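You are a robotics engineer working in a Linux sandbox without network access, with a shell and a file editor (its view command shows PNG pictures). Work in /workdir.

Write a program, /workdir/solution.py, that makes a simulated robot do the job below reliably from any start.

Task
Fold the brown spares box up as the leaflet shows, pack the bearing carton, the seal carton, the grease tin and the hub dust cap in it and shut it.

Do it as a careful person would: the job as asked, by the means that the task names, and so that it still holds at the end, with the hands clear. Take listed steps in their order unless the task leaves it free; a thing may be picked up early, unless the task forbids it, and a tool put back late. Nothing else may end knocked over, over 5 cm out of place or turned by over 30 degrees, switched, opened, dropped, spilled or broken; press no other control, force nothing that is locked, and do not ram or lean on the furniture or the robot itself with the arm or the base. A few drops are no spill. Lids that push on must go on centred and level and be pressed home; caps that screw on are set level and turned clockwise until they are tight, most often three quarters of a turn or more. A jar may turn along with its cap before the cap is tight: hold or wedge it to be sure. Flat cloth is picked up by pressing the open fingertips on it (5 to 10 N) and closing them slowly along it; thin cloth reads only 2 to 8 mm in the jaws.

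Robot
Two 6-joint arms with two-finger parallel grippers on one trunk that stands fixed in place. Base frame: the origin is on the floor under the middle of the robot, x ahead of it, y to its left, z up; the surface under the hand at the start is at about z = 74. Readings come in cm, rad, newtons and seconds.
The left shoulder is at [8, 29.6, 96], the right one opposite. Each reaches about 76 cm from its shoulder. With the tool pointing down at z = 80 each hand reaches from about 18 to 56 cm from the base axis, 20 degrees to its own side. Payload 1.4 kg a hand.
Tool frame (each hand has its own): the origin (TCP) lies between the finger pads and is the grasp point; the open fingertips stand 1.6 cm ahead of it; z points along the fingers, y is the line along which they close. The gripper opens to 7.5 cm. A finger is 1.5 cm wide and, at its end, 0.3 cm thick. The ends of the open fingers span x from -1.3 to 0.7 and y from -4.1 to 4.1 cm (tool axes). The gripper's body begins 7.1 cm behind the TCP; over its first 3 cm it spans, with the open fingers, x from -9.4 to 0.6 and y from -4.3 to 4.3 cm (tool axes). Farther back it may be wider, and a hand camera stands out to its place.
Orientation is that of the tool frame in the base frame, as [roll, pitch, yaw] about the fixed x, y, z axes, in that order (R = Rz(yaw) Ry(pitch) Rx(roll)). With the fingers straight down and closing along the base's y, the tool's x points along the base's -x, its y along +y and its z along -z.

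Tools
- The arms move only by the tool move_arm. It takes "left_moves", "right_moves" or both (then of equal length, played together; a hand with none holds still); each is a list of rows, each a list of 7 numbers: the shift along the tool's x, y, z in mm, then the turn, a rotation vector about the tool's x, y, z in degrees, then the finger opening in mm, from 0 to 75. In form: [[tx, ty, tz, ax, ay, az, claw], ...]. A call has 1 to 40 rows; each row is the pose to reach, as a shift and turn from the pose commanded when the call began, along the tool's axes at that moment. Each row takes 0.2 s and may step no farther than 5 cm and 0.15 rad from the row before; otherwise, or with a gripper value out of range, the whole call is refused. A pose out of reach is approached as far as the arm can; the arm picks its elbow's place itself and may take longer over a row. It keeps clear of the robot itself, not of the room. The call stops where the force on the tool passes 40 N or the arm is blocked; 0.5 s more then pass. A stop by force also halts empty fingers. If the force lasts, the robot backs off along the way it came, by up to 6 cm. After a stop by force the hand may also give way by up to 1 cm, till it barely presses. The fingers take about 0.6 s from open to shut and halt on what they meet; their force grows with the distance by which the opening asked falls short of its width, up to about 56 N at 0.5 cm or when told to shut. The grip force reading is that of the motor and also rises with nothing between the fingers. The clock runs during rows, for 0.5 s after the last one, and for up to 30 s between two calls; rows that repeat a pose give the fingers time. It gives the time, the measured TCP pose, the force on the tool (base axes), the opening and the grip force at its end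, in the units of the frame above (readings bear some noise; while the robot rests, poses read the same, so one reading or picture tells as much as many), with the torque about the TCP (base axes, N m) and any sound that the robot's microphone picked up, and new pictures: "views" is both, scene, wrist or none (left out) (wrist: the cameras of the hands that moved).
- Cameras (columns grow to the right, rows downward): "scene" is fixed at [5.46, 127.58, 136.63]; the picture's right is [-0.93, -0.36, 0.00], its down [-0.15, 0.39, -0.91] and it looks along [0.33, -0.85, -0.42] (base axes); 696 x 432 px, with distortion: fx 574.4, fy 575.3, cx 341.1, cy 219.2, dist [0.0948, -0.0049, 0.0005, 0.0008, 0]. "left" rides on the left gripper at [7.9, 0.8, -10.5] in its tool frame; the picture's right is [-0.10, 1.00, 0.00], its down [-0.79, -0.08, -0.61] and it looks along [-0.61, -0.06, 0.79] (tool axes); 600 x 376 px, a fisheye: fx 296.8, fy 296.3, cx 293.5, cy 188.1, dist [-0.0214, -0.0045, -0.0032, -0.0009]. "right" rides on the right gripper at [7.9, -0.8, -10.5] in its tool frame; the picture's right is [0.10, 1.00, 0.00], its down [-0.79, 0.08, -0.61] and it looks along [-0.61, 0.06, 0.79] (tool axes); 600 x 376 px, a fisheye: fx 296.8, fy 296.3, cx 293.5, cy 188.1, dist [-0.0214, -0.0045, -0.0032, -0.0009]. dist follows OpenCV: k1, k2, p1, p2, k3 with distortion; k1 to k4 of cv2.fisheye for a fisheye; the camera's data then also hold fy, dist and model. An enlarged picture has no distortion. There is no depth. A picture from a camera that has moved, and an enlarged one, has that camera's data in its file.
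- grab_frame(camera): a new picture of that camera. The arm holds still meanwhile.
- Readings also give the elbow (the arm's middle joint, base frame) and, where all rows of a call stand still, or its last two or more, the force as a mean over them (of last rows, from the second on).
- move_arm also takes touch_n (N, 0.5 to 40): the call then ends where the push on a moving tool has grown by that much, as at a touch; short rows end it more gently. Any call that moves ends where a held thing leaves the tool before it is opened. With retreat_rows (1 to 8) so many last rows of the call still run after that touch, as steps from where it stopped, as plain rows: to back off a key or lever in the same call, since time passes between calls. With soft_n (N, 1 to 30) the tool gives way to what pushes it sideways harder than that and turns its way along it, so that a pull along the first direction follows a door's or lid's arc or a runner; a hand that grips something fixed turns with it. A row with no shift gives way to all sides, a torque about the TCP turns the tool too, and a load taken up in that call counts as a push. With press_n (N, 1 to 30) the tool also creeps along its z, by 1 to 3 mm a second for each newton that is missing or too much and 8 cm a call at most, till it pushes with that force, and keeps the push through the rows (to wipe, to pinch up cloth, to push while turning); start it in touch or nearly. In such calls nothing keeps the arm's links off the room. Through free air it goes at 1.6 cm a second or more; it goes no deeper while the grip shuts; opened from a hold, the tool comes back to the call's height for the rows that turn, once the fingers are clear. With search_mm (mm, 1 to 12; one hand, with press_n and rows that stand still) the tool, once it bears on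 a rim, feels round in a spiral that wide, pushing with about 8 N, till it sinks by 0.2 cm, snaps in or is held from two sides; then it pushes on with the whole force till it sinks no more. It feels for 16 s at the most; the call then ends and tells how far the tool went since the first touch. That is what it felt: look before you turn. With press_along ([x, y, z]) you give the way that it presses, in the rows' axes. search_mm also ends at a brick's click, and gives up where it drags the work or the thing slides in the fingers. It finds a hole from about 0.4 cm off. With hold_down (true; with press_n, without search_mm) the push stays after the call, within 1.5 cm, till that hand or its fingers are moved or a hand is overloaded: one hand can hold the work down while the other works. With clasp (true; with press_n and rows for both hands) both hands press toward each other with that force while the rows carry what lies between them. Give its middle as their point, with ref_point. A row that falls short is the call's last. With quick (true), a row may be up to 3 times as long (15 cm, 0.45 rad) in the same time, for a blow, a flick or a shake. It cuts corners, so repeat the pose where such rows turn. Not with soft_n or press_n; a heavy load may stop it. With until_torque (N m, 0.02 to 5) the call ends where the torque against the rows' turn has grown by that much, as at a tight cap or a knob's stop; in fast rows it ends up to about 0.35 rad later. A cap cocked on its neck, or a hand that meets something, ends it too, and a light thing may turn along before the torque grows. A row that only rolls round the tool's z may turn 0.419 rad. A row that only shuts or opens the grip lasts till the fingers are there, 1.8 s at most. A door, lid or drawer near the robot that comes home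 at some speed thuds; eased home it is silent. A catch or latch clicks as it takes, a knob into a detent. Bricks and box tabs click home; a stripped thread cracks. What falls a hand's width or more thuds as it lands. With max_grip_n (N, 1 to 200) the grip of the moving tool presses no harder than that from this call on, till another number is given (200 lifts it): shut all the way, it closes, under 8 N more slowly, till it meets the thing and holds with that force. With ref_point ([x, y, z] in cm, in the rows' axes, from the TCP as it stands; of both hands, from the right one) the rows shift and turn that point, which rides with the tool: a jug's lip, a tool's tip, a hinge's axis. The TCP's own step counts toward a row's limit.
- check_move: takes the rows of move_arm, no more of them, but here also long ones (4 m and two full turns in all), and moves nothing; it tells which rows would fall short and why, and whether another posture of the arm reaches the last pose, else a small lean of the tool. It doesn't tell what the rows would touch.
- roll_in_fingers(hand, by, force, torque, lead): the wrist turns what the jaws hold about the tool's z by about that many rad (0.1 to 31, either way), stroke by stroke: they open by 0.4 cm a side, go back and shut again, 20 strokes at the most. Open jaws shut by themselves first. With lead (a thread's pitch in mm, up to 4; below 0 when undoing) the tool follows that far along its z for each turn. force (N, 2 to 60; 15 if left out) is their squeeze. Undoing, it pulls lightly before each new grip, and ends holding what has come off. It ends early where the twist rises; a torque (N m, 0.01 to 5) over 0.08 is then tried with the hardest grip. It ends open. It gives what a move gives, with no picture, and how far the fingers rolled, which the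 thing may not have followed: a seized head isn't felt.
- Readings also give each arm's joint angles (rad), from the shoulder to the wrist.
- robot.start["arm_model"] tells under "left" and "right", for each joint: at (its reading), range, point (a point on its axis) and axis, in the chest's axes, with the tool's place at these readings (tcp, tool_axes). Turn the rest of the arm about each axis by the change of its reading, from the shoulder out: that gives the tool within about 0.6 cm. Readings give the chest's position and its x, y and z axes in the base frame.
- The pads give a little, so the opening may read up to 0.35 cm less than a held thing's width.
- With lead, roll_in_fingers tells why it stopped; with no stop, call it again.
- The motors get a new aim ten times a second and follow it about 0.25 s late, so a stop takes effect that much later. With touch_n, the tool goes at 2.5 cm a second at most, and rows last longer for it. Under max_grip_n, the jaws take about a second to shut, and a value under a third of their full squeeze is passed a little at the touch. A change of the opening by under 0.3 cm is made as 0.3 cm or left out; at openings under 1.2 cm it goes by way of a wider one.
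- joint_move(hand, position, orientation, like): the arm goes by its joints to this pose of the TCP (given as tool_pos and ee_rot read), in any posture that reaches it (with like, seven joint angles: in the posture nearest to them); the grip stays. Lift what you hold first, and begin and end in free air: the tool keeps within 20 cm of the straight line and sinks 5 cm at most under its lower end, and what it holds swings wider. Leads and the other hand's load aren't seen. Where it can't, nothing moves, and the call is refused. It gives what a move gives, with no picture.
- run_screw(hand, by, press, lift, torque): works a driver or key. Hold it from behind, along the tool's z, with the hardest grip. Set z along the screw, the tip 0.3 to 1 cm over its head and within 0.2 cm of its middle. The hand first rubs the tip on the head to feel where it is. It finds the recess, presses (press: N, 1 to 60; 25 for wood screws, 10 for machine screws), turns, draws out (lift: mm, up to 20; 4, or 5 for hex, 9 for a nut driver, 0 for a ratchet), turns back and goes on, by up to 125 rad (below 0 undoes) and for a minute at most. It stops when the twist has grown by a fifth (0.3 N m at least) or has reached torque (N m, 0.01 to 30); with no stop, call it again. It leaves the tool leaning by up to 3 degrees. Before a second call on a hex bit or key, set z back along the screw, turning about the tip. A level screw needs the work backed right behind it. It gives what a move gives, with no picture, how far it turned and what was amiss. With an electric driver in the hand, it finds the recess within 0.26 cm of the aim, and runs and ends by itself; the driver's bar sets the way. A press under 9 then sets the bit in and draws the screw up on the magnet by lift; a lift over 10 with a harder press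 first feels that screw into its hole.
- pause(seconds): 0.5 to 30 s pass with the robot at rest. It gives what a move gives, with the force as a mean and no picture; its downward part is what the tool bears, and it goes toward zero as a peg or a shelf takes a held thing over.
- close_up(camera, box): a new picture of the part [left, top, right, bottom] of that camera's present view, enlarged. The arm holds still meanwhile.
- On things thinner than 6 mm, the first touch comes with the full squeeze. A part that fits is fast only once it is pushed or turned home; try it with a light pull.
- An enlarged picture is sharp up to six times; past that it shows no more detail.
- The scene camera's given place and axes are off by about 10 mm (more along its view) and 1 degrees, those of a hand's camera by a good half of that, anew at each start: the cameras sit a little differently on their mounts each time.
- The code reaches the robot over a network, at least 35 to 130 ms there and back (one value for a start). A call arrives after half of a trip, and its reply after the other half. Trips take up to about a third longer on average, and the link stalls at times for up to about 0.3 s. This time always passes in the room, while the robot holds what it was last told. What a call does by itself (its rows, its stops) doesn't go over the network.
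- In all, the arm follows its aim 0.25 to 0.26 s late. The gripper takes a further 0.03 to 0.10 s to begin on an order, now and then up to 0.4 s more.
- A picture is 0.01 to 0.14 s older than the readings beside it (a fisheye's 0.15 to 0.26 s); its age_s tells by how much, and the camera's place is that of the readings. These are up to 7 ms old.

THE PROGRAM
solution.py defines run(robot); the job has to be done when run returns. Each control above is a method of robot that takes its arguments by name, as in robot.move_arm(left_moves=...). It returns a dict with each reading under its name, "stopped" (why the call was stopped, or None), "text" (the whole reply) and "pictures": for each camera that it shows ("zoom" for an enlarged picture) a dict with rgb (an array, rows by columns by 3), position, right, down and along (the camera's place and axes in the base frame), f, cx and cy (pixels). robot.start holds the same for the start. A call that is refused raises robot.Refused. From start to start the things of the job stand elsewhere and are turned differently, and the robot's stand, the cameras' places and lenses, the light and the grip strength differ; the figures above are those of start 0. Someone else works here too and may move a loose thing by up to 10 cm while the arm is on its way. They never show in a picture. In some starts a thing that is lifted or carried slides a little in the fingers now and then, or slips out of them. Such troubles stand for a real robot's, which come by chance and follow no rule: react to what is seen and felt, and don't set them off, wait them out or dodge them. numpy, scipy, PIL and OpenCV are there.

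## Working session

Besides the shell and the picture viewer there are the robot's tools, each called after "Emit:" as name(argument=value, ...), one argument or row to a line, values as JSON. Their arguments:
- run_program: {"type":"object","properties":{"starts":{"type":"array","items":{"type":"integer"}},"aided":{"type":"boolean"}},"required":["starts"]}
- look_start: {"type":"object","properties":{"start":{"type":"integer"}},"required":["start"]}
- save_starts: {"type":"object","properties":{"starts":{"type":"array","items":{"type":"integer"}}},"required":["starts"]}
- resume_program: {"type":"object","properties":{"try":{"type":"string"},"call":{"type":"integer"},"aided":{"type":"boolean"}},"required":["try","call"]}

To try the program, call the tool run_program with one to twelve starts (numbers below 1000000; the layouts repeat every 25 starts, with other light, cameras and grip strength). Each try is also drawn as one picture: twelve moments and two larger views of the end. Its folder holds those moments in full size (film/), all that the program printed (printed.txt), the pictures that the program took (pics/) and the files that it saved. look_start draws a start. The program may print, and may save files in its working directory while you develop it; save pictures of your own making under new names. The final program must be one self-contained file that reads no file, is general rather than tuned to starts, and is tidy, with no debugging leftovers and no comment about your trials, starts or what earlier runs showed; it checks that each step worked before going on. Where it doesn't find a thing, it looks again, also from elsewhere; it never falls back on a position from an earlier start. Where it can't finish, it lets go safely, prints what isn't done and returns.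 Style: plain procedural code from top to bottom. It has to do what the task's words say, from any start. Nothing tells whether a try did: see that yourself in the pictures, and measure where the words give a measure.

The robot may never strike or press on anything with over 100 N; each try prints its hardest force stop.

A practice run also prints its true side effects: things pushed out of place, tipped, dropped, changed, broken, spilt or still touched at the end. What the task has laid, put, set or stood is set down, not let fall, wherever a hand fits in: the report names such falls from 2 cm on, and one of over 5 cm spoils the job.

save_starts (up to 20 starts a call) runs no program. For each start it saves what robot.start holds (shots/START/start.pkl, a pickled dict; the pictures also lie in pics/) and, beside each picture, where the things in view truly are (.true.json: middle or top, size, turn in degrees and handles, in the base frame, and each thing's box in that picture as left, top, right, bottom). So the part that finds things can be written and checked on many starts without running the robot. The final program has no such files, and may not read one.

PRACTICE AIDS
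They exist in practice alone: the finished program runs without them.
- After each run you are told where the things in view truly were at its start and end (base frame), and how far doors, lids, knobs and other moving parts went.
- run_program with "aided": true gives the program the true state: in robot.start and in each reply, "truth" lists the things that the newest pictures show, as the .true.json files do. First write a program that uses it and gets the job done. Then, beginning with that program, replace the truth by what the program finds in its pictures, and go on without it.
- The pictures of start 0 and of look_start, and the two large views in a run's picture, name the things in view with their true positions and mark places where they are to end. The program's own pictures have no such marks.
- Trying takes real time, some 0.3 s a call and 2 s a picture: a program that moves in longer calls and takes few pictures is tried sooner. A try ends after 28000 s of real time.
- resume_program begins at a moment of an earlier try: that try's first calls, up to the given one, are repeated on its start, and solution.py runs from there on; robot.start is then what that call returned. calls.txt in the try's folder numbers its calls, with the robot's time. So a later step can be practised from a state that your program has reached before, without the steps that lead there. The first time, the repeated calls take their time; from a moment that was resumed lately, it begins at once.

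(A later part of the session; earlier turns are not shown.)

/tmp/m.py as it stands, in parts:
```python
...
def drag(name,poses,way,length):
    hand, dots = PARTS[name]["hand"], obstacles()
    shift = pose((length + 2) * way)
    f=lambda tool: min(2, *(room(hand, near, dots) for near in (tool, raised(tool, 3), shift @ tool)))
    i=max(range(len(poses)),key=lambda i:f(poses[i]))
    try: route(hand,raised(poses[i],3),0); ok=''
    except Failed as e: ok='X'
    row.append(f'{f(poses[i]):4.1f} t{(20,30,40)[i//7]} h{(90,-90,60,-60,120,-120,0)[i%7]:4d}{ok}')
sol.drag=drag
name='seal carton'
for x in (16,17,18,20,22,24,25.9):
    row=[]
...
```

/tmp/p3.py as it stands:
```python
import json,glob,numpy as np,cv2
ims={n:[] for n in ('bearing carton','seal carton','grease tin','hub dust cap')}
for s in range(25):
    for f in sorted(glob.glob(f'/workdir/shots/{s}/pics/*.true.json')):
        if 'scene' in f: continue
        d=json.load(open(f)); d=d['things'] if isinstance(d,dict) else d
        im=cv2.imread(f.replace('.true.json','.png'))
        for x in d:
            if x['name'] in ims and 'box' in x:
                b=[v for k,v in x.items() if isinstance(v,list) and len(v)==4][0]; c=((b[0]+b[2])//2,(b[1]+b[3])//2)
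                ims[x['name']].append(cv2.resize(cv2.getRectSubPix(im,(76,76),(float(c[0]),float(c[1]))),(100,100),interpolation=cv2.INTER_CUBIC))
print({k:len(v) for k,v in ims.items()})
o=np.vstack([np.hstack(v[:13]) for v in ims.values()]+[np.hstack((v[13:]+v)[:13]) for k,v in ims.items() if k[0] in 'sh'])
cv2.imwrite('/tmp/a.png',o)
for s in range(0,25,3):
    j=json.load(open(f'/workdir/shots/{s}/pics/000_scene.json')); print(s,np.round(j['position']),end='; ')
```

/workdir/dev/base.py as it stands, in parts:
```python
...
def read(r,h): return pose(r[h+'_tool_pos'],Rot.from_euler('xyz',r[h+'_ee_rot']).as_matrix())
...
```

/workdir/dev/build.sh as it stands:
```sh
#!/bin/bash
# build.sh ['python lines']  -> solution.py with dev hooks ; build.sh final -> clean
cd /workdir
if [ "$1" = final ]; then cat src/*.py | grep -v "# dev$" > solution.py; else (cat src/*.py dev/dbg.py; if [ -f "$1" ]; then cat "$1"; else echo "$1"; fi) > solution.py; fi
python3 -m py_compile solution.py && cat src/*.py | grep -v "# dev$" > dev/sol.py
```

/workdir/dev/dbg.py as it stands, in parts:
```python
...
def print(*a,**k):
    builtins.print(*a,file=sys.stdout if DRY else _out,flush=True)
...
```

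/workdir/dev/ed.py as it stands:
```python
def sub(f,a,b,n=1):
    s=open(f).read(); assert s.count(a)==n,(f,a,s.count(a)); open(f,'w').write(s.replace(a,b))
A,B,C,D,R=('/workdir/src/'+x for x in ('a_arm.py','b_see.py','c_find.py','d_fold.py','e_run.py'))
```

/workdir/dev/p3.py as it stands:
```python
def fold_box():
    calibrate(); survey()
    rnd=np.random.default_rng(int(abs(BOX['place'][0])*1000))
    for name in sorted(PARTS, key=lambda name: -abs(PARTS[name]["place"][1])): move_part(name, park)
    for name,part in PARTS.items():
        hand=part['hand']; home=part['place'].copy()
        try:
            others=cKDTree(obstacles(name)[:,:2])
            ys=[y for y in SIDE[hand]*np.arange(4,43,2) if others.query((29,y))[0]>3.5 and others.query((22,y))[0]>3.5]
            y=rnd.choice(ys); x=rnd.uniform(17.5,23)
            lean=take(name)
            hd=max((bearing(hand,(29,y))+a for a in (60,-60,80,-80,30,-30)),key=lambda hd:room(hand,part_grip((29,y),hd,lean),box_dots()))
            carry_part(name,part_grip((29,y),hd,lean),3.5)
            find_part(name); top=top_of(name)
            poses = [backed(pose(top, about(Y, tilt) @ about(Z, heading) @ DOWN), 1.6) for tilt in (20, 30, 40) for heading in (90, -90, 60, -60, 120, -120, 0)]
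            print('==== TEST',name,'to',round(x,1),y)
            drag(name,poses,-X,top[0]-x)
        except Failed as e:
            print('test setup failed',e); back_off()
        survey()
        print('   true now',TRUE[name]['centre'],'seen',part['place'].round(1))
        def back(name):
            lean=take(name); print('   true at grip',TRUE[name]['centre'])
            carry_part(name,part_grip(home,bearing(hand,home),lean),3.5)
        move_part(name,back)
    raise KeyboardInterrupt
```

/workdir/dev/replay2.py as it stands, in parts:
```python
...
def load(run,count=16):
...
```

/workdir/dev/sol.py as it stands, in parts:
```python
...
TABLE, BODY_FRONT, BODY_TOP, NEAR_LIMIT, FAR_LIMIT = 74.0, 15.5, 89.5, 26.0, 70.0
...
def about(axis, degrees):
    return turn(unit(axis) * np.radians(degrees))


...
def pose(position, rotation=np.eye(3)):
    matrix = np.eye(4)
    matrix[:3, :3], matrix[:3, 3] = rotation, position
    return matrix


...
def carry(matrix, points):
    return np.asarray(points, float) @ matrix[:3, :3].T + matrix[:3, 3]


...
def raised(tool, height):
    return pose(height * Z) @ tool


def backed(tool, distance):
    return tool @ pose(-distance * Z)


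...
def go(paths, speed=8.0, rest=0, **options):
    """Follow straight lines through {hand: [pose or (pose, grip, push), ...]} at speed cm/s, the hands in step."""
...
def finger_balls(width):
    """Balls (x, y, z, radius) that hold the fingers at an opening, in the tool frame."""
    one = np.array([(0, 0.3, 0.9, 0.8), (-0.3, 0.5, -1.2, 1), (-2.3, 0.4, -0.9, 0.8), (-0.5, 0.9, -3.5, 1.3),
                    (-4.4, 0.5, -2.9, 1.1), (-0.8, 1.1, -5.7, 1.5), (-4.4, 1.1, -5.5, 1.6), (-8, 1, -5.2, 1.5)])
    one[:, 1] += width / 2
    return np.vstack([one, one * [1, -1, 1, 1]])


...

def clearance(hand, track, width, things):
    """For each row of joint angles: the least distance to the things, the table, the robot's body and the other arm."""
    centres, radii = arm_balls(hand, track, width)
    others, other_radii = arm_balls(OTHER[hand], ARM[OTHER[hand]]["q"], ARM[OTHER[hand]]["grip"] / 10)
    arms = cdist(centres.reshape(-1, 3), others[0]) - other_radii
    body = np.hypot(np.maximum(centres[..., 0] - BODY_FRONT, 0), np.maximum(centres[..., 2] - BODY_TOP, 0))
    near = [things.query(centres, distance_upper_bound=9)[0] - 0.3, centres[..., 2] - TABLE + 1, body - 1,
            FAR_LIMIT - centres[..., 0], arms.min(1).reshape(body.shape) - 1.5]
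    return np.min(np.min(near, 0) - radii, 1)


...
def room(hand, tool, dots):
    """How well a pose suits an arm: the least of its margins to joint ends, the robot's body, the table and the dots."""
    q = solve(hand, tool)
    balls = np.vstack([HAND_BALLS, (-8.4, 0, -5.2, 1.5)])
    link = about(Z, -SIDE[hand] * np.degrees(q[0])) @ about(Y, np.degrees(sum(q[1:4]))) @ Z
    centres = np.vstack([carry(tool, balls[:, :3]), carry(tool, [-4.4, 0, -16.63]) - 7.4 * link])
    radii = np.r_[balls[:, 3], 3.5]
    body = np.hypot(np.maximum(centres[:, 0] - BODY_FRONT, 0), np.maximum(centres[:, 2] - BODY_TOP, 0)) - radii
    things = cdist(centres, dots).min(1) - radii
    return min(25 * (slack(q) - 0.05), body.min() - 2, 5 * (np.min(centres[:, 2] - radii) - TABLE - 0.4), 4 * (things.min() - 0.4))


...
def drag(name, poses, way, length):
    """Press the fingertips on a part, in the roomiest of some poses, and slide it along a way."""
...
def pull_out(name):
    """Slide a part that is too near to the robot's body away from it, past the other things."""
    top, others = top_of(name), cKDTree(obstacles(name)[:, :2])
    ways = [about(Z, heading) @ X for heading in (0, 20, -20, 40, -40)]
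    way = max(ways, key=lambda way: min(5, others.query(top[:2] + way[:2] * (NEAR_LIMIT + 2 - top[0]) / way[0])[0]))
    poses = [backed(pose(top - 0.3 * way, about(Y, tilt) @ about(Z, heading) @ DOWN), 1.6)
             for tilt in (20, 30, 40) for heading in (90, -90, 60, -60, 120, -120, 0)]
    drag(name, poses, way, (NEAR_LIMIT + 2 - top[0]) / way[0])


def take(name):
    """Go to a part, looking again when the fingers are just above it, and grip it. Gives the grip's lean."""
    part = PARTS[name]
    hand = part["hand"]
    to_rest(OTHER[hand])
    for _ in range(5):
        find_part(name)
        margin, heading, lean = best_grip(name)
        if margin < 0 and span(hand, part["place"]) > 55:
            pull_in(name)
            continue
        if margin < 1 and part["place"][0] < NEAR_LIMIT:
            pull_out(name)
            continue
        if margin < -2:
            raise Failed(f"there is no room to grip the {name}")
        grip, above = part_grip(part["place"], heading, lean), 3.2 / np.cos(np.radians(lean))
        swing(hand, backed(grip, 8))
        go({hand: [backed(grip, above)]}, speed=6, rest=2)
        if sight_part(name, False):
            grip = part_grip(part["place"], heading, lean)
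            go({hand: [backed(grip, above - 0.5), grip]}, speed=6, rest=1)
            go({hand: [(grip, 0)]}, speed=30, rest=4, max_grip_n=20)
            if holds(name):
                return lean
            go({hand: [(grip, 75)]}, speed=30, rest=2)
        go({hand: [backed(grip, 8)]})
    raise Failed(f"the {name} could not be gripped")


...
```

```bash
cd /workdir && dev/L 079_start20 82 96 base; sed -n 1,32p runs/079_start20/out.txt | cut -c1-200; python3 - <<'E'
import sys,glob,pickle
sys.path.insert(0,'/workdir/dev')
from sol import *
d=pickle.load(open('/workdir/runs/079_start20/log.pkl','rb'))
for e in d['log']:
    if e['n'] in (85,86,87): print(e['n'],e['name'],{k:np.round(v,1).tolist() if k.endswith('moves') else v for k,v in e['args'].items()}); print(e['r']['text'][:900] if e['n']==87 else '')
print(d['ARM']['left']['errors'].round(3))
E
```

```text
82 t183 l 5 tip 22.2 34.6 93.0 aim 22.2 34.7 92.9 rot -0 0 0 F 4 0 3 o 7.49 q -0.29 -0.18 2.12 1.17 1.56 0.05 
84 t189 l 26 tip 23.9 37.8 82.1 aim 23.9 37.8 82.2 rot -0 1 0 F 0 -2 3 o 7.49 q -0.39 -0.12 2.51 0.69 1.36 -1.58 
85 t191 l 6 tip 23.9 36.4 77.3 aim 24.3 36.9 77.6 rot -0 1 -0 F -3 -0 2 o 7.49 q -0.32 0.03 2.63 0.41 1.36 -1.51 
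87 t193 l 5 tip 23.7 35.5 74.6 aim 24.5 35.8 74.4 rot -0 2 -0 F -1 -0 2 o 7.49 q -0.27 0.15 2.67 0.26 1.36 -1.46 stopped in row 5 (left hand): the force on the tool passed i
88 t195 l 6 tip 23.7 36.6 78.5 aim 23.5 36.2 78.5 rot 0 -1 0 F 1 -2 -4 o 7.49 q -0.33 -0.02 2.61 0.50 1.36 -1.52 
89 t197 l 5 tip 23.5 36.4 83.3 aim 23.5 36.2 83.5 rot 0 -1 0 F -0 -1 -4 o 7.49 q -0.33 -0.18 2.50 0.76 1.36 -1.52 
90 t198 l 0 tip 23.6 36.4 83.6 aim 23.5 36.2 83.5 rot 0 -0 0 F -1 -2 -3 o 7.49 q -0.33 -0.18 2.49 0.78 1.36 -1.52 
91 t203 l 22 tip 36.9 11.5 98.5 aim 37.0 11.5 98.7 rot 0 0 -0 F -5 5 -4 o 7.49 q 0.55 0.15 1.57 0.99 1.57 0.04 
92 t204 r 0 tip 27.8 -38.1 98.1 aim 28.0 -38.0 98.0 rot -0 0 -1 F 0 1 -1 o 7.49 q -0.37 0.05 1.71 1.38 1.58 0.09 
93 t208 r 16 tip 33.2 -6.2 99.3 aim 33.3 -6.2 99.7 rot -0 1 0 F -4 -6 -4 o 7.49 q 0.68 0.09 1.64 0.95 1.56 0.11 
96 t212 r 14 tip 27.9 -38.0 98.0 aim 28.0 -38.0 98.0 rot -0 -0 0 F 5 0 1 o 7.49 q -0.37 0.05 1.71 1.37 1.58 0.08 
gains [0.98 1.   1.01] [0.97 1.   1.02]
gauge [-1.5  0.6  0.7]
  survey bearing carton [25.2 36. ] 1.47 next 0.40
  survey seal carton [53.6 52.4] 1.40 next 0.40
  survey grease tin [ 23.6 -16.8] 1.48 next 0.37
  survey hub dust cap [ 45.6 -35.6] 1.06 next 0.41
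[64] park seal carton
[66] seal carton 54.3,52.8 err 0.3,-0.1,0 score 1.48 q 0.98
[68] seal carton 54.3,53.0 err 0.4,-0.0,2 score 1.49 q 0.98
  grip seal carton 3.0 1 20
[71] seal carton 54.0,52.9 err 0.1,-0.1,0 score 0.00 q 0.96
  park seal carton 3.8 [47 50]
[79] park bearing carton
[81] bearing carton 24.4,36.2 err 0.0,0.0,-2 score 1.50 q 1.00
[83] bearing carton 24.5,36.3 err 0.1,0.1,1 score 1.50 q 0.99
  grip bearing carton 1.2 -88 12
[86] bearing carton 24.5,35.9 err 0.1,-0.3,1 score 0.00 q 1.00
cut short: stopped in row 5 (left hand): the force on the tool passed its limit at 40 N (the readings are from after the stop); the commanded pose is now the measured one
Trying again: a move was cut short: stopped in row 5 (left hand): the force on the tool passed its limit at 40 N (the readings are from after the stop); the commanded pose is now the measured one.
[95] t208 park bearing carton: 48.8,10.7,-168 err 0.1,-0.1,0.2 sh 0.98 
  survey bearing carton [25.2 36. ] 1.65 next 0.40
  survey seal carton [46.4 49.2] 1.65 next 0.40
  survey grease tin [ 23.6 -16.8] 1.67 next 0.37
  survey hub dust cap [ 45.6 -35.6] 1.25 next 0.47
[116] bearing carton 24.4,36.1 err 0.1,-0.1,-2 score 1.50 q 1.00
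[118] bearing carton 24.4,36.1 err 0.1,-0.1,-2 score 1.50 q 1.00
  grip bearing carton 1.1 -90 12
[121] bearing carton 24.6,35.8 err 0.2,-0.4,1 score 0.00 q 1.00
  park bearing carton 3.7 [33 46]
[129] park hub dust cap
[132] hub dust cap 45.6,-36.0 err -0.0,0.2,0 score 1.13 q 0.95
[134] hub dust cap 45.6,-36.0 err -0.0,0.1,0 score 1.12 q 0.95
85 move_arm {'views': 'none', 'left_moves': [[-4.2, -2.1, 13.0, 0.3, -0.1, -0.3, 75.0], [-4.1, -3.2, 25.0, 0.3, -0.1, -0.3, 75.0], [-4.1, -4.3, 37.0, 0.4, -0.2, -0.3, 75.0], [-4.0, -5.5, 49.0, 0.4, -0.2, -0.3, 75.0], [-4.0, -5.5, 49.0, 0.4, -0.2, -0.3, 75.0], [-4.0, -5.5, 49.0, 0.4, -0.2, -0.3, 75.0]]}

86 grab_frame {'camera': 'left'}

87 move_arm {'views': 'none', 'left_moves': [[-4.4, -2.4, 6.0, 0.1, -0.1, -0.0, 75.0], [-4.3, -3.3, 15.4, 0.1, -0.1, -0.0, 75.0], [-4.1, -4.2, 24.8, 0.1, -0.1, -0.0, 75.0], [-3.9, -5.2, 34.1, 0.2, -0.1, -0.0, 75.0], [-3.9, -5.2, 34.1, 0.2, -0.1, -0.0, 75.0]]}
time_s: 193.1
left_tool_pos: [25.29, 36.16, 76.07]
left_ee_rot: [3.108, 0.216, 1.939]
left_wrist_force: [-0.8, -0.5, 2.5]
left_torque: [0.11, -0.22, -0.04]
left_opening: 7.49
left_finger_force: 0.1
left_joint angles: [-0.271, 0.155, 0.0, 2.674, 0.258, 1.36, -1.463]
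left_elbow: [11.8, 31.62, 122.11]
right_tool_pos: [28.6, -38.58, 99.62]
right_ee_rot: [-3.131, 0.003, 2.683]
right_wrist_force: [-0.2, 0.5, 0.5]
right_torque: [-0.03, 0.01, 0.0]
right_opening: 7.49
right_finger_force: 0.1
right_joint angles: [-0.372, 0.049, 0.0, 1.71, 1.379, 1.581, 0.086]
right_elbow: [9.1, -31.2, 122.4]
left joints allow a turn about the tool's z of: [0.524, -0.524]
chest position: [-0.03, -0.02, 96.01]
chest axes: [[1.0, 0.0, 0.0001], [0.0, 1.0, 0.0001], [-0.0001, -0.0001, 1.0]]
stops so far: 1, the hardest at 40 N
stopped in row 5 (left hand): the force on the tool passed its limit at 40 N (the readings are
[ 0.422 -0.234  0.007  0.003 -0.016  0.006 -0.006 -0.001  0.016  0.054
  0.007 -0.001  0.049  0.122 -0.138  0.006 -0.005  0.022 -0.002 -0.
  0.001  0.    -0.001  0.     0.     0.001  0.003  0.005  0.006  0.   ]
```

```bash
cd /workdir && grep -B2 "cut short: stopped.*force" runs/06[2-9]*/out.txt runs/07*/out.txt | grep -v "^--" | grep -v Trying | cut -c1-150 | head -60; grep -l "force on the tool" runs/07[45]*/printed.txt; for r in 074_start6022 075_start7020; do cat runs/$r/printed.txt; grep -n -i "stop" runs/$r/calls.txt | head; grep -n joint_move runs/$r/calls.txt | head -4; done
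```

```text
runs/062_start10/out.txt-  way near side left [0, -1] 0 -4 5.7
runs/062_start10/out.txt-    check left [-0.  -0.  -0.1] gain 286
runs/062_start10/out.txt:cut short: stopped in row 3 (left hand): the force on the tool passed its limit at 40 N (the readings are from after the stop
runs/062_start16/out.txt-  way near side right [0, -1] 8 -4 5.7
runs/062_start16/out.txt-    check right [-0.3 -0.1  0.4] gain 744
runs/062_start16/out.txt:cut short: stopped in row 5 (right hand): the force on the tool passed its limit at 40 N (the readings are from after the sto
runs/063_start13/out.txt-  way far side left [0, -1] 0 -4 6
runs/063_start13/out.txt-    check left [-0.3  0.2 -0.1] gain 161
runs/063_start13/out.txt:cut short: stopped in row 6 (left hand): the force on the tool passed its limit at 40 N (the readings are from after the stop
runs/063_start20/out.txt-  way far side right [0, -1] 0 -4 6
runs/063_start20/out.txt-    check right [0.1 0.3 0. ] gain 498
runs/063_start20/out.txt:cut short: stopped in row 6 (right hand): the force on the tool passed its limit at 40 N (the readings are from after the sto
runs/068_start3004/out.txt-  way far side left [0, -1] 0 -4 6
runs/068_start3004/out.txt-    check left [-0.   0.1  0.1] gain 135
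runs/068_start3004/out.txt:cut short: stopped in row 6 (left hand): the force on the tool passed its limit at 40 N (the readings are from after the st
runs/079_start20/out.txt-  grip bearing carton 1.2 -88 12
runs/079_start20/out.txt-[86] bearing carton 24.5,35.9 err 0.1,-0.3,1 score 0.00 q 1.00
runs/079_start20/out.txt:cut short: stopped in row 5 (left hand): the force on the tool passed its limit at 40 N (the readings are from after the stop
runs/074_start6022/printed.txt
runs/075_start7020/printed.txt
Trying again: a move was cut short: stopped in row 6 (right hand): the force on the tool passed its limit at 40 N (the readings are from after the stop); the commanded pose is now the measured one.
The box is folded, packed and shut.
215:215 489.6 s joint_move
217:217 494.4 s joint_move
Trying again: a move was cut short: stopped in row 6 (right hand): the force on the tool passed its limit at 40 N (the readings are from after the stop); the commanded pose is now the measured one.
The box is folded, packed and shut.
192:192 425.8 s joint_move
194:194 430.6 s joint_move
```

```bash
cd /workdir && python3 - <<'E'
import sys; sys.path.insert(0,'/workdir/dev')
from ed import *
sub(A,'''def clearance(hand, track, width, things):''','''def from_body(points):
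    """How far points are from the robot's body."""
    return np.hypot(np.maximum(points[..., 0] - BODY_FRONT, 0), np.maximum(points[..., 2] - BODY_TOP, 0))


def clearance(hand, track, width, things):''')
sub(A,'''    body = np.hypot(np.maximum(centres[..., 0] - BODY_FRONT, 0), np.maximum(centres[..., 2] - BODY_TOP, 0))
''','''    body = from_body(centres)
''')
sub(D,'''    body = np.hypot(np.maximum(centres[:, 0] - BODY_FRONT, 0), np.maximum(centres[:, 2] - BODY_TOP, 0)) - radii
''','''    body = from_body(centres) - radii
''')
sub(R,'''    shift = pose((length + 2) * way)
    tool = max(poses, key=lambda tool: min(2, *(room(hand, near, dots) for near in (tool, raised(tool, 3), shift @ tool))))
''','''    shift, fingers = pose((length + 2) * way), finger_balls(7.5)[:, :3]  # the robot keeps open fingers off its body
    tool = max(poses, key=lambda tool: min(2, from_body(carry(tool, fingers)).min() - 2.5,
                                           *(room(hand, near, dots) for near in (tool, raised(tool, 3), shift @ tool))))
''')
sub(R,'''for tilt in (20, 30, 40) for heading in (90, -90, 60, -60, 120, -120, 0)]''','''for tilt in (20, 28, 34, 40) for heading in (0, 20, -20, 40, -40, 60, -60)]''')
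sub(R,'''            go({hand: [backed(grip, above - 0.5), grip]}, speed=6, rest=1)''','''            go({hand: [backed(grip, back) for back in (above - 0.5, 0.9, 0.4, 0.15, 0)]}, speed=6, rest=1)''')
E
dev/build.sh ''
python3 - <<'E'
s=open('/tmp/m.py').read()
s=s.replace("min(2, *(room","min(2, from_body(carry(tool, finger_balls(7.5)[:,:3])).min() - 2.5, *(room").replace("(20,30,40)[i//7]","(20,28,34,40)[i//7]").replace("(90,-90,60,-60,120,-120,0)","(0, 20, -20, 40, -40, 60, -60)").replace("(16,17,18,20,22,24,25.9)","(17,18,19,20,21,22,24,25.9)")
open('/tmp/m.py','w').write(s)
E
python3 /tmp/m.py
```

```text
17 -3.0 t20 h  40 e 20 | -2.0 t28 h   0 e 18 | -1.4 t34 h   0 rest | -1.4 t34 h   0 e 19 | -1.4 t34 h   0 e 19 | -1.4 t34 h   0 e 19 | -1.4 t34 h   0 rest | -2.0 t28 h   0 e 18 |
18 -2.5 t20 h  60X e 20 | -1.7 t28 h  20 e 19 | -0.6 t34 h   0 e 18 | -0.6 t34 h   0 e 20 | -0.6 t34 h   0 e 20 | -0.6 t34 h   0 e 19 | -0.6 t34 h   0 e 18 | -1.1 t34 h -20 e 19 |
19 -1.9 t20 h  40 e 21 | -0.9 t28 h  20 e 20 |  0.3 t34 h   0 e 19 |  0.3 t34 h   0 e 20 |  0.3 t34 h   0 e 21 |  0.3 t34 h   0 e 20 |  0.3 t34 h   0 e 18 | -0.6 t34 h -20 e 20 |
20 -1.0 t20 h  40 e 15 | -0.0 t28 h  20 e 16 |  1.2 t34 h   0 e 15 |  1.2 t34 h   0 e 16 |  1.2 t34 h   0 e 16 |  1.2 t34 h   0 e 16 |  1.2 t34 h   0 e 15 | -0.0 t28 h  20 e 16 |
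21 -0.0 t20 h  40 e 16 |  0.9 t28 h  20 e 17 |  2.0 t34 h   0 e 16 |  2.0 t34 h   0 e 17 |  2.0 t34 h   0 e 17 |  2.0 t34 h   0 e 17 |  2.0 t34 h   0 e 16 |  0.9 t34 h -40 e 17 |
22  0.4 t20 h  40 e 17 |  1.7 t28 h  40 e 18 |  2.0 t34 h   0 e 17 |  2.0 t34 h   0 e 14 |  2.0 t34 h   0 e 13 |  2.0 t34 h   0 e 14 |  2.0 t34 h   0 e 16 |  1.9 t28 h -20 e 18 |
24  0.5 t20 h  60 e 18 |  2.0 t20 h  40 e 19 |  2.0 t20 h  40 e 18 |  2.0 t20 h  40 e 16 |  2.0 t20 h  40 e 14 |  2.0 t20 h  40 e 16 |  2.0 t20 h  40 e 18 |  2.0 t20 h  40 e 19 |
25.9  1.3 t20 h  60 e 19 |  2.0 t20 h   0 e 21 |  2.0 t20 h   0 e 20 |  2.0 t20 h   0 e 17 |  2.0 t20 h   0 e 16 |  2.0 t20 h   0 e 17 |  2.0 t20 h   0 e 20 |  2.0 t20 h   0 e 21 |
```

```bash
cd /workdir && python3 - <<'E'
import sys; sys.path.insert(0,'/workdir/dev')
from ed import *
sub(R,'pose(top - 0.3 * way, about(Y, tilt)','pose(top, about(Y, tilt)')
f='/workdir/dev/p3.py'
sub(f,'x=rnd.uniform(17.5,23)','x=rnd.uniform(19.5,22.5)')
sub(f,'for tilt in (20, 30, 40) for heading in (90, -90, 60, -60, 120, -120, 0)]','for tilt in (20, 28, 34, 40) for heading in (0, 20, -20, 40, -40)]')
sub(f,'drag(name,poses,-X,top[0]-x)','drag(name,poses,-X,top[0]-x-1.5)')
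E
dev/build.sh dev/p3.py
```

```text
(no output)
```

Emit:
run_program(
  starts=[2,20,1,15],
  aided=true,
)

```text
start 2: the program ran to its end; ended at 865 s after 411 calls; force stops 0; side effects: none; picture: runs/080_start2/film.png
truly, at the start (base frame, cm): brown spares box middle [50.1, 14.8, 74.1], turned 164.0 degrees; bearing carton middle [67.0, 43.6, 75.0], turned 107.0 degrees; brown spares box inside top [50.1, 14.6, 74.3], turned 164.0 degrees; seal carton middle [29.4, 16.1, 74.9], turned 5.0 degrees; grease tin middle [62.4, -21.3, 75.1], turned -30.0 degrees; hub dust cap middle [25.6, -19.5, 75.1], turned 105.0 degrees; brown spares box right side middle [39.3, 17.9, 74.1], turned to 0.0 degrees (shut 90.0, open 0.0); brown spares box right lid wing middle [33.7, -4.9, 74.1], turned to 0.0 degrees (shut 90.0, open 0.0); brown spares box right front ear middle [42.6, 29.2, 74.1], turned to -0.0 degrees (shut 90.0, open 0.0); brown spares box right back ear middle [36.0, 6.6, 74.1], turned to 0.0 degrees (shut 90.0, open 0.0); brown spares box lid middle [43.7, -7.4, 74.1], turned to 0.0 degrees (shut 90.0, open 0.0); brown spares box front wall middle [53.4, 26.1, 74.1], turned to -0.0 degrees (shut 90.0, open 0.0); brown spares box lid flap middle [40.7, -17.8, 74.1], turned to 0.0 degrees (shut 90.0, open 0.0); brown spares box back wall middle [46.8, 3.4, 74.1], turned to -0.0 degrees (shut 90.0, open 0.0); brown spares box wall top middle [54.3, 29.0, 74.1], turned to -0.0 degrees (shut 90.0, open 0.0); brown spares box inner wall middle [55.1, 31.8, 74.1], turned to -0.0 degrees (shut 90.0, open 0.0)
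truly, at the end (base frame, cm): brown spares box middle [50.1, 14.8, 74.1], turned 164.0 degrees; bearing carton middle [53.1, 45.8, 75.0], turned 109.0 degrees; brown spares box inside top [50.1, 14.6, 74.3], turned 164.0 degrees; seal carton middle [38.6, 41.2, 74.9], turned 109.0 degrees; grease tin middle [51.5, -40.7, 75.1], turned -24.0 degrees; hub dust cap middle [35.5, -39.8, 75.1], turned 36.0 degrees; brown spares box lid flap middle [40.7, -17.8, 74.1], turned to 0.0 degrees (shut 90.0, open 0.0); brown spares box right front ear middle [42.6, 29.2, 74.1], turned to -0.0 degrees (shut 90.0, open 0.0); brown spares box right side middle [39.3, 17.9, 74.1], turned to 0.0 degrees (shut 90.0, open 0.0); brown spares box lid middle [43.7, -7.4, 74.1], turned to 0.0 degrees (shut 90.0, open 0.0); brown spares box left lid wing middle [53.5, -10.6, 74.1], turned to 0.0 degrees (shut 90.0, open 0.0); brown spares box right lid wing middle [33.7, -4.9, 74.1], turned to 0.0 degrees (shut 90.0, open 0.0); brown spares box wall top middle [54.3, 29.0, 74.1], turned to -0.0 degrees (shut 90.0, open 0.0); brown spares box inner wall middle [55.1, 31.8, 74.1], turned to -0.0 degrees (shut 90.0, open 0.0); brown spares box front wall middle [53.4, 26.1, 74.1], turned to -0.0 degrees (shut 90.0, open 0.0); brown spares box right back ear middle [36.0, 6.6, 74.1], turned to 0.0 degrees (shut 90.0, open 0.0)
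truly, parts that move: brown spares box right side turns from 90 (shut) to 0 (open) degrees: 0 at the start, 0 to 0 on the way, 0 at the end; brown spares box right lid wing turns from 90 (shut) to 0 (open) degrees: 0 at the start, 0 to 0 on the way, 0 at the end; brown spares box right front ear turns from 90 (shut) to 0 (open) degrees: -0 at the start, -0 to -0 on the way, -0 at the end; brown spares box right back ear turns from 90 (shut) to 0 (open) degrees: 0 at the start, 0 to 0 on the way, 0 at the end; brown spares box lid turns from 90 (shut) to 0 (open) degrees: 0 at the start, 0 to 0 on the way, 0 at the end; brown spares box front wall turns from 90 (shut) to 0 (open) degrees: -0 at the start, -0 to -0 on the way, -0 at the end; brown spares box lid flap turns from 90 (shut) to 0 (open) degrees: 0 at the start, 0 to 0 on the way, 0 at the end; brown spares box back wall turns from 90 (shut) to 0 (open) degrees: -0 at the start, -0 to -0 on the way, -0 at the end

start 20: the program ran to its end; ended at 759 s after 343 calls; force stops 1, the hardest at 40 N; side effects: none; picture: runs/080_start20/film.png
truly, at the start (base frame, cm): brown spares box middle [50.2, 10.2, 74.1], turned -169.0 degrees; bearing carton middle [26.2, 35.9, 75.0], turned -70.0 degrees; brown spares box inside top [50.2, 10.0, 74.3], turned -169.0 degrees; seal carton middle [55.9, 52.3, 74.9], turned -156.0 degrees; grease tin middle [24.4, -17.2, 75.1], turned 16.0 degrees; hub dust cap middle [46.5, -36.7, 75.1], turned -132.0 degrees; brown spares box right back ear middle [41.3, -3.5, 74.1], turned to 0.0 degrees (shut 90.0, open 0.0); brown spares box right front ear middle [36.8, 19.6, 74.1], turned to -0.0 degrees (shut 90.0, open 0.0); brown spares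 box right lid wing middle [44.5, -14.8, 74.1], turned to 0.0 degrees (shut 90.0, open 0.0); brown spares box right side middle [39.0, 8.0, 74.1], turned to 0.0 degrees (shut 90.0, open 0.0); brown spares box inner wall middle [46.8, 27.6, 74.1], turned to -0.0 degrees (shut 90.0, open 0.0); brown spares box wall top middle [47.4, 24.7, 74.1], turned to -0.0 degrees (shut 90.0, open 0.0); brown spares box front wall middle [47.9, 21.8, 74.1], turned to -0.0 degrees (shut 90.0, open 0.0); brown spares box back wall middle [52.4, -1.4, 74.1], turned to -0.0 degrees (shut 90.0, open 0.0); brown spares box lid middle [54.5, -12.5, 74.1], turned to 0.0 degrees (shut 90.0, open 0.0); brown spares box lid flap middle [56.6, -23.2, 74.1], turned to 0.0 degrees (shut 90.0, open 0.0)
truly, at the end (base frame, cm): brown spares box middle [50.2, 10.2, 74.1], turned -169.0 degrees; bearing carton middle [34.1, 45.4, 75.0], turned 28.0 degrees; brown spares box inside top [50.2, 10.0, 74.3], turned -169.0 degrees; seal carton middle [47.6, 48.8, 74.9], turned -155.0 degrees; grease tin middle [30.7, -44.0, 75.1], turned -42.0 degrees; hub dust cap middle [42.8, -42.3, 75.1], turned -109.0 degrees; brown spares box lid flap middle [56.6, -23.2, 74.1], turned to 0.0 degrees (shut 90.0, open 0.0); brown spares box right lid wing middle [44.5, -14.8, 74.1], turned to 0.0 degrees (shut 90.0, open 0.0); brown spares box right front ear middle [36.8, 19.6, 74.1], turned to -0.0 degrees (shut 90.0, open 0.0); brown spares box inner wall middle [46.8, 27.6, 74.1], turned to -0.0 degrees (shut 90.0, open 0.0); brown spares box lid middle [54.5, -12.5, 74.1], turned to 0.0 degrees (shut 90.0, open 0.0); brown spares box wall top middle [47.4, 24.7, 74.1], turned to -0.0 degrees (shut 90.0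, open 0.0); brown spares box front wall middle [47.9, 21.8, 74.1], turned to -0.0 degrees (shut 90.0, open 0.0); brown spares box left lid wing middle [64.7, -10.9, 74.1], turned to 0.0 degrees (shut 90.0, open 0.0); brown spares box right back ear middle [41.3, -3.5, 74.1], turned to 0.0 degrees (shut 90.0, open 0.0); brown spares box right side middle [39.0, 8.0, 74.1], turned to 0.0 degrees (shut 90.0, open 0.0)
truly, parts that move: brown spares box right back ear turns from 90 (shut) to 0 (open) degrees: 0 at the start, 0 to 0 on the way, 0 at the end; brown spares box right front ear turns from 90 (shut) to 0 (open) degrees: -0 at the start, -0 to -0 on the way, -0 at the end; brown spares box right lid wing turns from 90 (shut) to 0 (open) degrees: 0 at the start, 0 to 0 on the way, 0 at the end; brown spares box right side turns from 90 (shut) to 0 (open) degrees: 0 at the start, 0 to 0 on the way, 0 at the end; brown spares box inner wall turns from 90 (shut) to 0 (open) degrees: -0 at the start, -0 to -0 on the way, -0 at the end; brown spares box wall top turns from 90 (shut) to 0 (open) degrees: -0 at the start, -0 to -0 on the way, -0 at the end; brown spares box front wall turns from 90 (shut) to 0 (open) degrees: -0 at the start, -0 to -0 on the way, -0 at the end; brown spares box back wall turns from 90 (shut) to 0 (open) degrees: -0 at the start, -0 to -0 on the way, -0 at the end

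start 1: the program ran to its end; ended at 744 s after 354 calls; force stops 0; side effects: none; picture: runs/080_start1/film.png
truly, at the start (base frame, cm): brown spares box middle [42.2, -10.9, 74.1], turned 27.0 degrees; bearing carton middle [32.6, 29.3, 75.0], turned 118.0 degrees; brown spares box inside top [42.1, -10.7, 74.3], turned 27.0 degrees; seal carton middle [55.0, 20.8, 74.9], turned -18.0 degrees; grease tin middle [31.3, -33.2, 75.1], turned 98.0 degrees; hub dust cap middle [66.8, -37.1, 75.1], turned -113.0 degrees; brown spares box left lid wing middle [22.5, 5.5, 74.1], turned to 0.0 degrees (shut 90.0, open 0.0); brown spares box left front ear middle [37.3, -26.4, 74.1], turned to -0.0 degrees (shut 90.0, open 0.0); brown spares box left side middle [32.1, -15.9, 74.1], turned to 0.0 degrees (shut 90.0, open 0.0); brown spares box lid middle [31.9, 9.8, 74.1], turned to 0.0 degrees (shut 90.0, open 0.0); brown spares box front wall middle [47.5, -21.5, 74.1], turned to -0.0 degrees (shut 90.0, open 0.0); brown spares box left back ear middle [26.8, -5.4, 74.1], turned to 0.0 degrees (shut 90.0, open 0.0); brown spares box wall top middle [48.8, -24.1, 74.1], turned to -0.0 degrees (shut 90.0, open 0.0); brown spares box back wall middle [36.9, -0.3, 74.1], turned to -0.0 degrees (shut 90.0, open 0.0); brown spares box inner wall middle [50.1, -26.8, 74.1], turned to -0.0 degrees (shut 90.0, open 0.0); brown spares box lid flap middle [27.0, 19.5, 74.1], turned to 0.0 degrees (shut 90.0, open 0.0)
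truly, at the end (base frame, cm): brown spares box middle [42.2, -10.9, 74.1], turned 27.0 degrees; bearing carton middle [33.3, 41.5, 75.0], turned 113.0 degrees; brown spares box inside top [42.1, -10.7, 74.3], turned 27.0 degrees; seal carton middle [47.6, 40.9, 74.9], turned 15.0 degrees; grease tin middle [36.7, -42.6, 75.1], turned -10.0 degrees; hub dust cap middle [51.6, -40.1, 75.1], turned -150.0 degrees; brown spares box inner wall middle [50.1, -26.8, 74.1], turned to -0.0 degrees (shut 90.0, open 0.0); brown spares box wall top middle [48.8, -24.1, 74.1], turned to -0.0 degrees (shut 90.0, open 0.0); brown spares box front wall middle [47.5, -21.5, 74.1], turned to -0.0 degrees (shut 90.0, open 0.0); brown spares box left front ear middle [37.3, -26.4, 74.1], turned to -0.0 degrees (shut 90.0, open 0.0); brown spares box right front ear middle [57.6, -16.3, 74.1], turned to -0.0 degrees (shut 90.0, open 0.0); brown spares box lid flap middle [27.0, 19.5, 74.1], turned to 0.0 degrees (shut 90.0, open 0.0); brown spares box left side middle [32.1, -15.9, 74.1], turned to 0.0 degrees (shut 90.0, open 0.0); brown spares box right side middle [52.3, -5.8, 74.1], turned to 0.0 degrees (shut 90.0, open 0.0); brown spares box right lid wing middle [40.9, 14.7, 74.1], turned to 0.0 degrees (shut 90.0, open 0.0); brown spares box lid middle [31.9, 9.8, 74.1], turned to 0.0 degrees (shut 90.0, open 0.0)
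truly, parts that move: brown spares box left lid wing turns from 90 (shut) to 0 (open) degrees: 0 at the start, 0 to 0 on the way, 0 at the end; brown spares box left front ear turns from 90 (shut) to 0 (open) degrees: -0 at the start, -0 to -0 on the way, -0 at the end; brown spares box left side turns from 90 (shut) to 0 (open) degrees: 0 at the start, 0 to 0 on the way, 0 at the end; brown spares box lid turns from 90 (shut) to 0 (open) degrees: 0 at the start, 0 to 0 on the way, 0 at the end; brown spares box front wall turns from 90 (shut) to 0 (open) degrees: -0 at the start, -0 to -0 on the way, -0 at the end; brown spares box left back ear turns from 90 (shut) to 0 (open) degrees: 0 at the start, 0 to 0 on the way, 0 at the end; brown spares box wall top turns from 90 (shut) to 0 (open) degrees: -0 at the start, -0 to -0 on the way, -0 at the end; brown spares box back wall turns from 90 (shut) to 0 (open) degrees: -0 at the start, -0 to -0 on the way, -0 at the end

start 15: the program ran to its end; ended at 848 s after 403 calls; force stops 0; side effects: none; picture: runs/080_start15/film.png
truly, at the start (base frame, cm): brown spares box middle [46.9, -5.4, 74.1], turned 152.0 degrees; bearing carton middle [28.8, 15.1, 75.0], turned -101.0 degrees; brown spares box inside top [46.8, -5.5, 74.3], turned 152.0 degrees; seal carton middle [65.2, 27.4, 74.9], turned 41.0 degrees; grease tin middle [56.9, -32.7, 75.1], turned -66.0 degrees; hub dust cap middle [56.3, -54.0, 75.1], turned 125.0 degrees; brown spares box right front ear middle [42.4, 10.3, 74.1], turned to -0.0 degrees (shut 90.0, open 0.0); brown spares box right side middle [36.9, -0.1, 74.1], turned to 0.0 degrees (shut 90.0, open 0.0); brown spares box lid flap middle [30.9, -35.4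, 74.1], turned to 0.0 degrees (shut 90.0, open 0.0); brown spares box right back ear middle [31.4, -10.5, 74.1], turned to 0.0 degrees (shut 90.0, open 0.0); brown spares box front wall middle [52.4, 5.1, 74.1], turned to -0.0 degrees (shut 90.0, open 0.0); brown spares box wall top middle [53.8, 7.7, 74.1], turned to -0.0 degrees (shut 90.0, open 0.0); brown spares box inner wall middle [55.2, 10.3, 74.1], turned to -0.0 degrees (shut 90.0, open 0.0); brown spares box lid middle [36.0, -25.8, 74.1], turned to 0.0 degrees (shut 90.0, open 0.0); brown spares box back wall middle [41.3, -15.8, 74.1], turned to -0.0 degrees (shut 90.0, open 0.0); brown spares box right lid wing middle [26.8, -21.3, 74.1], turned to 0.0 degrees (shut 90.0, open 0.0)
truly, at the end (base frame, cm): brown spares box middle [46.9, -5.4, 74.1], turned 152.0 degrees; bearing carton middle [39.2, 42.2, 75.0], turned 20.0 degrees; brown spares box inside top [46.8, -5.5, 74.3], turned 152.0 degrees; seal carton middle [50.7, 34.4, 74.9], turned 6.0 degrees; grease tin middle [34.2, -49.4, 75.1], turned -128.0 degrees; hub dust cap middle [19.3, -42.3, 75.1], turned 62.0 degrees; brown spares box lid flap middle [30.9, -35.4, 74.1], turned to 0.0 degrees (shut 90.0, open 0.0); brown spares box lid middle [36.0, -25.8, 74.1], turned to 0.0 degrees (shut 90.0, open 0.0); brown spares box right lid wing middle [26.8, -21.3, 74.1], turned to 0.0 degrees (shut 90.0, open 0.0); brown spares box left lid wing middle [44.9, -30.9, 74.1], turned to 0.0 degrees (shut 90.0, open 0.0); brown spares box back wall middle [41.3, -15.8, 74.1], turned to -0.0 degrees (shut 90.0, open 0.0); brown spares box right back ear middle [31.4, -10.5, 74.1], turned to 0.0 degrees (shut 90.0, open 0.0); brown spares box left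 back ear middle [51.3, -21.1, 74.1], turned to 0.0 degrees (shut 90.0, open 0.0); brown spares box right front ear middle [42.4, 10.3, 74.1], turned to -0.0 degrees (shut 90.0, open 0.0)
truly, parts that move: brown spares box right front ear turns from 90 (shut) to 0 (open) degrees: -0 at the start, -0 to -0 on the way, -0 at the end; brown spares box right side turns from 90 (shut) to 0 (open) degrees: 0 at the start, 0 to 0 on the way, 0 at the end; brown spares box lid flap turns from 90 (shut) to 0 (open) degrees: 0 at the start, 0 to 0 on the way, 0 at the end; brown spares box right back ear turns from 90 (shut) to 0 (open) degrees: 0 at the start, 0 to 0 on the way, 0 at the end; brown spares box front wall turns from 90 (shut) to 0 (open) degrees: -0 at the start, -0 to -0 on the way, -0 at the end; brown spares box wall top turns from 90 (shut) to 0 (open) degrees: -0 at the start, -0 to -0 on the way, -0 at the end; brown spares box inner wall turns from 90 (shut) to 0 (open) degrees: -0 at the start, -0 to -0 on the way, -0 at the end; brown spares box lid turns from 90 (shut) to 0 (open) degrees: 0 at the start, 0 to 0 on the way, 0 at the end
```

```bash
cd /workdir && for s in 2 20 1 15; do echo "=== $s"; grep -v "^  survey [a-z ]*\[" runs/080_start$s/out.txt | grep -E "TEST|drag|true|Try|cut|Not|grip .* -?0\.|fail|heard|route" | sed 's/np.float64//g' | cut -c1-170 | head -42; done; sed -n '/TEST hub/,$p' runs/080_start15/out.txt | head -30| cut -c1-170
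```

```text
=== 2
cut short: stopped in row 13 (left hand): the held thing left the tool; the commanded pose is now the measured one
Trying again: the bearing carton slipped out of the fingers.
==== TEST bearing carton to 22.1 22
  drag bearing carton [-1. -0. -0.] 5.0 [-0.47  0.   -0.88] [-0.68 -0.64  0.36] [(9.9), (9.9), (2.9)]
   true now [21.8, 21.6, 75.0] seen [22.  21.6  0. ]
  drag bearing carton [1. 0. 0.] 6.4 [-0.56  0.   -0.83] [-0.83  0.    0.56] [(3.0), (4.4), (3.8)]
   true at grip [29.6, 21.3, 75.0]
cut short: stopped in row 3 (left hand): the held thing left the tool; the commanded pose is now the measured one
Trying again: the bearing carton slipped out of the fingers.
   true at grip [30.1, 21.0, 75.0]
==== TEST seal carton to 21.4 38
  drag seal carton [-1. -0. -0.] 5.7 [-0.47  0.   -0.88] [-0.68 -0.64  0.36] [(9.9), (9.7), (2.2)]
   true now [21.0, 37.3, 74.9] seen [21.6 37.6  0. ]
  drag seal carton [1. 0. 0.] 7.3 [-0.56  0.   -0.83] [-0.83  0.    0.56] [(2.1), (3.6), (4.2)]
   true at grip [30.5, 37.2, 74.9]
==== TEST grease tin to 20.9 -22
  drag grease tin [-1. -0. -0.] 6.3 [-0.56  0.   -0.83] [-0.64 -0.64  0.43] [(7.0), (5.0), (3.3)]
   true now [19.3, -23.0, 75.1] seen [ 20.4 -22.4   0. ]
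  drag grease tin [1. 0. 0.] 8.1 [-0.56  0.   -0.83] [-0.83  0.    0.56] [(1.4), (3.2), (5.7)]
   true at grip [29.7, -22.8, 75.1]
==== TEST hub dust cap to 21.1 -16
  drag hub dust cap [-1. -0. -0.] 5.7 [-0.56  0.   -0.83] [-0.64 -0.64  0.43] [(6.1), (4.2), (3.4)]
   true now [19.7, -16.1, 75.1] seen [ 20.8 -15.6   0. ]
  drag hub dust cap [1. 0. 0.] 8.0 [-0.56  0.   -0.83] [-0.83  0.    0.56] [(1.6), (3.4), (4.4)]
   true at grip [29.8, -15.5, 75.1]
=== 20
  grip grease tin -0.1 30 12
  drag grease tin [1. 0. 0.] 4.6 [-0.34  0.   -0.94] [-0.72 -0.64  0.26] [(2.7), (3.8), (9.3)]
==== TEST bearing carton to 21.0 14
  drag bearing carton [-1. -0. -0.] 6.2 [-0.56  0.   -0.83] [-0.64 -0.64  0.43] [(8.0), (7.4), (3.3)]
   true now [21.5, 14.5, 75.0] seen [20.8 14.8  0. ]
  drag bearing carton [1. 0. 0.] 7.7 [-0.56  0.   -0.83] [-0.83  0.    0.56] [(1.8), (3.4), (3.6)]
   true at grip [31.0, 14.1, 75.0]
cut short: stopped in row 1 (left hand): the force on the tool passed its limit at 40 N (the readings are from after the stop); the commanded pose is now the measured one
==== TEST seal carton to 21.2 34
  drag seal carton [-1. -0. -0.] 6.4 [-0.56  0.   -0.83] [-0.64 -0.64  0.43] [(9.7), (7.9), (3.5)]
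   true now [21.5, 33.1, 74.9] seen [20.8 32.4  0. ]
  drag seal carton [1. 0. 0.] 8.3 [-0.56  0.   -0.83] [-0.83  0.    0.56] [(1.1), (2.8), (4.2)]
   true at grip [32.3, 33.0, 74.9]
==== TEST grease tin to 21.5 -36
  drag grease tin [-1. -0. -0.] 5.6 [-0.47  0.   -0.88] [-0.68 -0.64  0.36] [(9.9), (9.1), (2.3)]
   true now [21.5, -36.0, 75.1] seen [ 21.6 -35.6   0. ]
  drag grease tin [1. 0. 0.] 7.2 [-0.56  0.   -0.83] [-0.83  0.    0.56] [(2.3), (3.8), (5.7)]
   true at grip [30.6, -36.2, 75.0]
==== TEST hub dust cap to 20.9 -4
  drag hub dust cap [-1. -0. -0.] 5.8 [-0.56  0.   -0.83] [-0.64  0.64  0.43] [(5.3), (3.5), (3.2)]
   true now [21.5, -4.5, 75.1] seen [20.8 -4.4  0. ]
  grip hub dust cap -0.9 90 40
  drag hub dust cap [1. 0. 0.] 7.8 [-0.56  0.   -0.83] [-0.83  0.    0.56] [(1.8), (3.5), (1.8)]
   true at grip [31.5, -4.4, 75.1]
=== 1
==== TEST bearing carton to 22.3 42
  drag bearing carton [-1. -0. -0.] 4.9 [-0.47  0.   -0.88] [-0.68 -0.64  0.36] [(8.8), (6.7), (3.1)]
   true now [22.6, 46.7, 75.0] seen [24.  46.4  0. ]
  grip bearing carton 0.6 43 12
  drag bearing carton [1. 0. 0.] 4.5 [-0.34  0.   -0.94] [-0.72 -0.64  0.26] [(2.7), (3.8), (9.2)]
   true at grip [28.3, 47.9, 75.0]
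==== TEST seal carton to 21.4 34
  drag seal carton [-1. -0. -0.] 5.8 [-0.47  0.   -0.88] [-0.68 -0.64  0.36] [(4.5), (7.7), (2.2)]
   true now [20.1, 33.8, 74.9] seen [21.2 32.8  0. ]
  drag seal carton [1. 0. 0.] 7.5 [-0.56  0.   -0.83] [-0.83  0.    0.56] [(1.9), (3.5), (4.2)]
   true at grip [29.3, 34.1, 74.9]
==== TEST grease tin to 20.1 -38
  drag grease tin [-1. -0. -0.] 7.0 [-0.56  0.   -0.83] [-0.64 -0.64  0.43] [(10.2), (8.1), (2.5)]
   true now [19.4, -37.1, 75.1] seen [ 19.2 -36.4   0. ]
  drag grease tin [1. 0. 0.] 9.3 [-0.56  0.   -0.83] [-0.83  0.    0.56] [(0.4), (2.5), (5.7)]
   true at grip [30.8, -37.2, 75.0]
==== TEST hub dust cap to 22.1 -40
  drag hub dust cap [-1. -0. -0.] 4.8 [-0.47  0.   -0.88] [-0.68 -0.64  0.36] [(9.7), (10.3), (2.9)]
   true now [21.8, -39.6, 75.1] seen [ 21.2 -39.6   0. ]
  drag hub dust cap [1. 0. 0.] 7.3 [-0.56  0.   -0.83] [-0.83  0.    0.56] [(2.3), (3.9), (5.2)]
   true at grip [31.1, -39.6, 75.1]
=== 15
==== TEST bearing carton to 22.1 24
  drag bearing carton [-1. -0. -0.] 4.9 [-0.47  0.   -0.88] [-0.68 -0.64  0.36] [(9.8), (10.1), (2.9)]
   true now [21.7, 23.8, 75.0] seen [22.  23.6  0. ]
  drag bearing carton [1. 0. 0.] 6.8 [-0.56  0.   -0.83] [-0.83  0.    0.56] [(2.7), (4.1), (5.2)]
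   true at grip [30.3, 23.7, 75.0]
==== TEST seal carton to 22.4 14
  drag seal carton [-1. -0. -0.] 5.0 [-0.47  0.   -0.88] [-0.68 -0.64  0.36] [(10.1), (9.3), (3.1)]
   true now [21.8, 14.1, 74.9] seen [22. 14.  0.]
  drag seal carton [1. 0. 0.] 6.5 [-0.56  0.   -0.83] [-0.83  0.    0.56] [(2.8), (4.2), (3.4)]
   true at grip [30.2, 13.7, 74.9]
==== TEST grease tin to 19.9 -42
  drag grease tin [-1. -0. -0.] 7.2 [-0.56  0.   -0.83] [-0.64 -0.64  0.43] [(7.2), (5.2), (2.2)]
   true now [18.3, -41.9, 75.1] seen [ 19.6 -41.2   0. ]
  drag grease tin [1. 0. 0.] 9.2 [-0.56  0.   -0.83] [-0.83  0.    0.56] [(0.5), (2.5), (5.2)]
   true at grip [29.9, -42.5, 75.0]
==== TEST hub dust cap to 20.6 -42
  drag hub dust cap [-1. -0. -0.] 5.9 [-0.56  0.   -0.83] [-0.64 -0.64  0.43] [(7.6), (5.5), (2.9)]
   true now [19.3, -42.3, 75.1] seen [ 20.4 -41.6   0. ]
Trying again: the hub dust cap is not where it was.
Not done: folding the box, packing the parts, shutting the box, because the hub dust cap was not found.
==== TEST hub dust cap to 20.6 -42
  drag hub dust cap [-1. -0. -0.] 5.9 [-0.56  0.   -0.83] [-0.64 -0.64  0.43] [np.float64(7.6), np.float64(5.5), np.float64(2.9)]
  survey bearing carton [38.4 42.4] 1.55 next 0.40
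  survey seal carton [49.6 34.8] 1.56 next 0.40
  survey grease tin [ 34.8 -48.4] 1.64 next 0.00
  survey hub dust cap [ 20.8 -41.6] 0.77 next 0.31
  survey bearing carton [38.4 42.4] 1.52 next 0.40
  survey seal carton [49.6 34.8] 1.59 next 0.40
  survey grease tin [ 34.8 -48.4] 1.60 next 0.02
  survey hub dust cap [ 20.4 -41.6] 0.91 next 0.40
   true now [19.3, -42.3, 75.1] seen [ 20.4 -41.6   0. ]
[355] back hub dust cap
[357] hub dust cap 19.7,-41.5 err -0.2,0.4,0 score 0.41 q 0.98
[359] hub dust cap 19.6,-41.8 err -0.4,0.2,0 score 0.53 q 1.00
Trying again: the hub dust cap is not where it was.
[365] t775 back hub dust cap: 46.8,-4.7,153 err -0.1,-0.2,-0.2 sh 0.98 
  survey bearing carton [38.4 42. ] 1.54 next 0.40
  survey seal carton [49.6 34.8] 1.57 next 0.40
  survey grease tin [ 34.8 -48.4] 1.63 next 0.00
  survey hub dust cap [ 74.8 -24. ] 0.40 next 0.30
  survey bearing carton [38.4 42.8] 1.52 next 0.40
  survey seal carton [49.6 34.8] 1.59 next 0.40
  survey grease tin [ 34.8 -48.4] 1.60 next 0.03
  survey hub dust cap [ 20.4 -41.6] 0.42 next 0.41
Not done: folding the box, packing the parts, shutting the box, because the hub dust cap was not found.
    (403) end: box 46.9,-5.4,152  |
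calls 403 t 847 cpu 66
```

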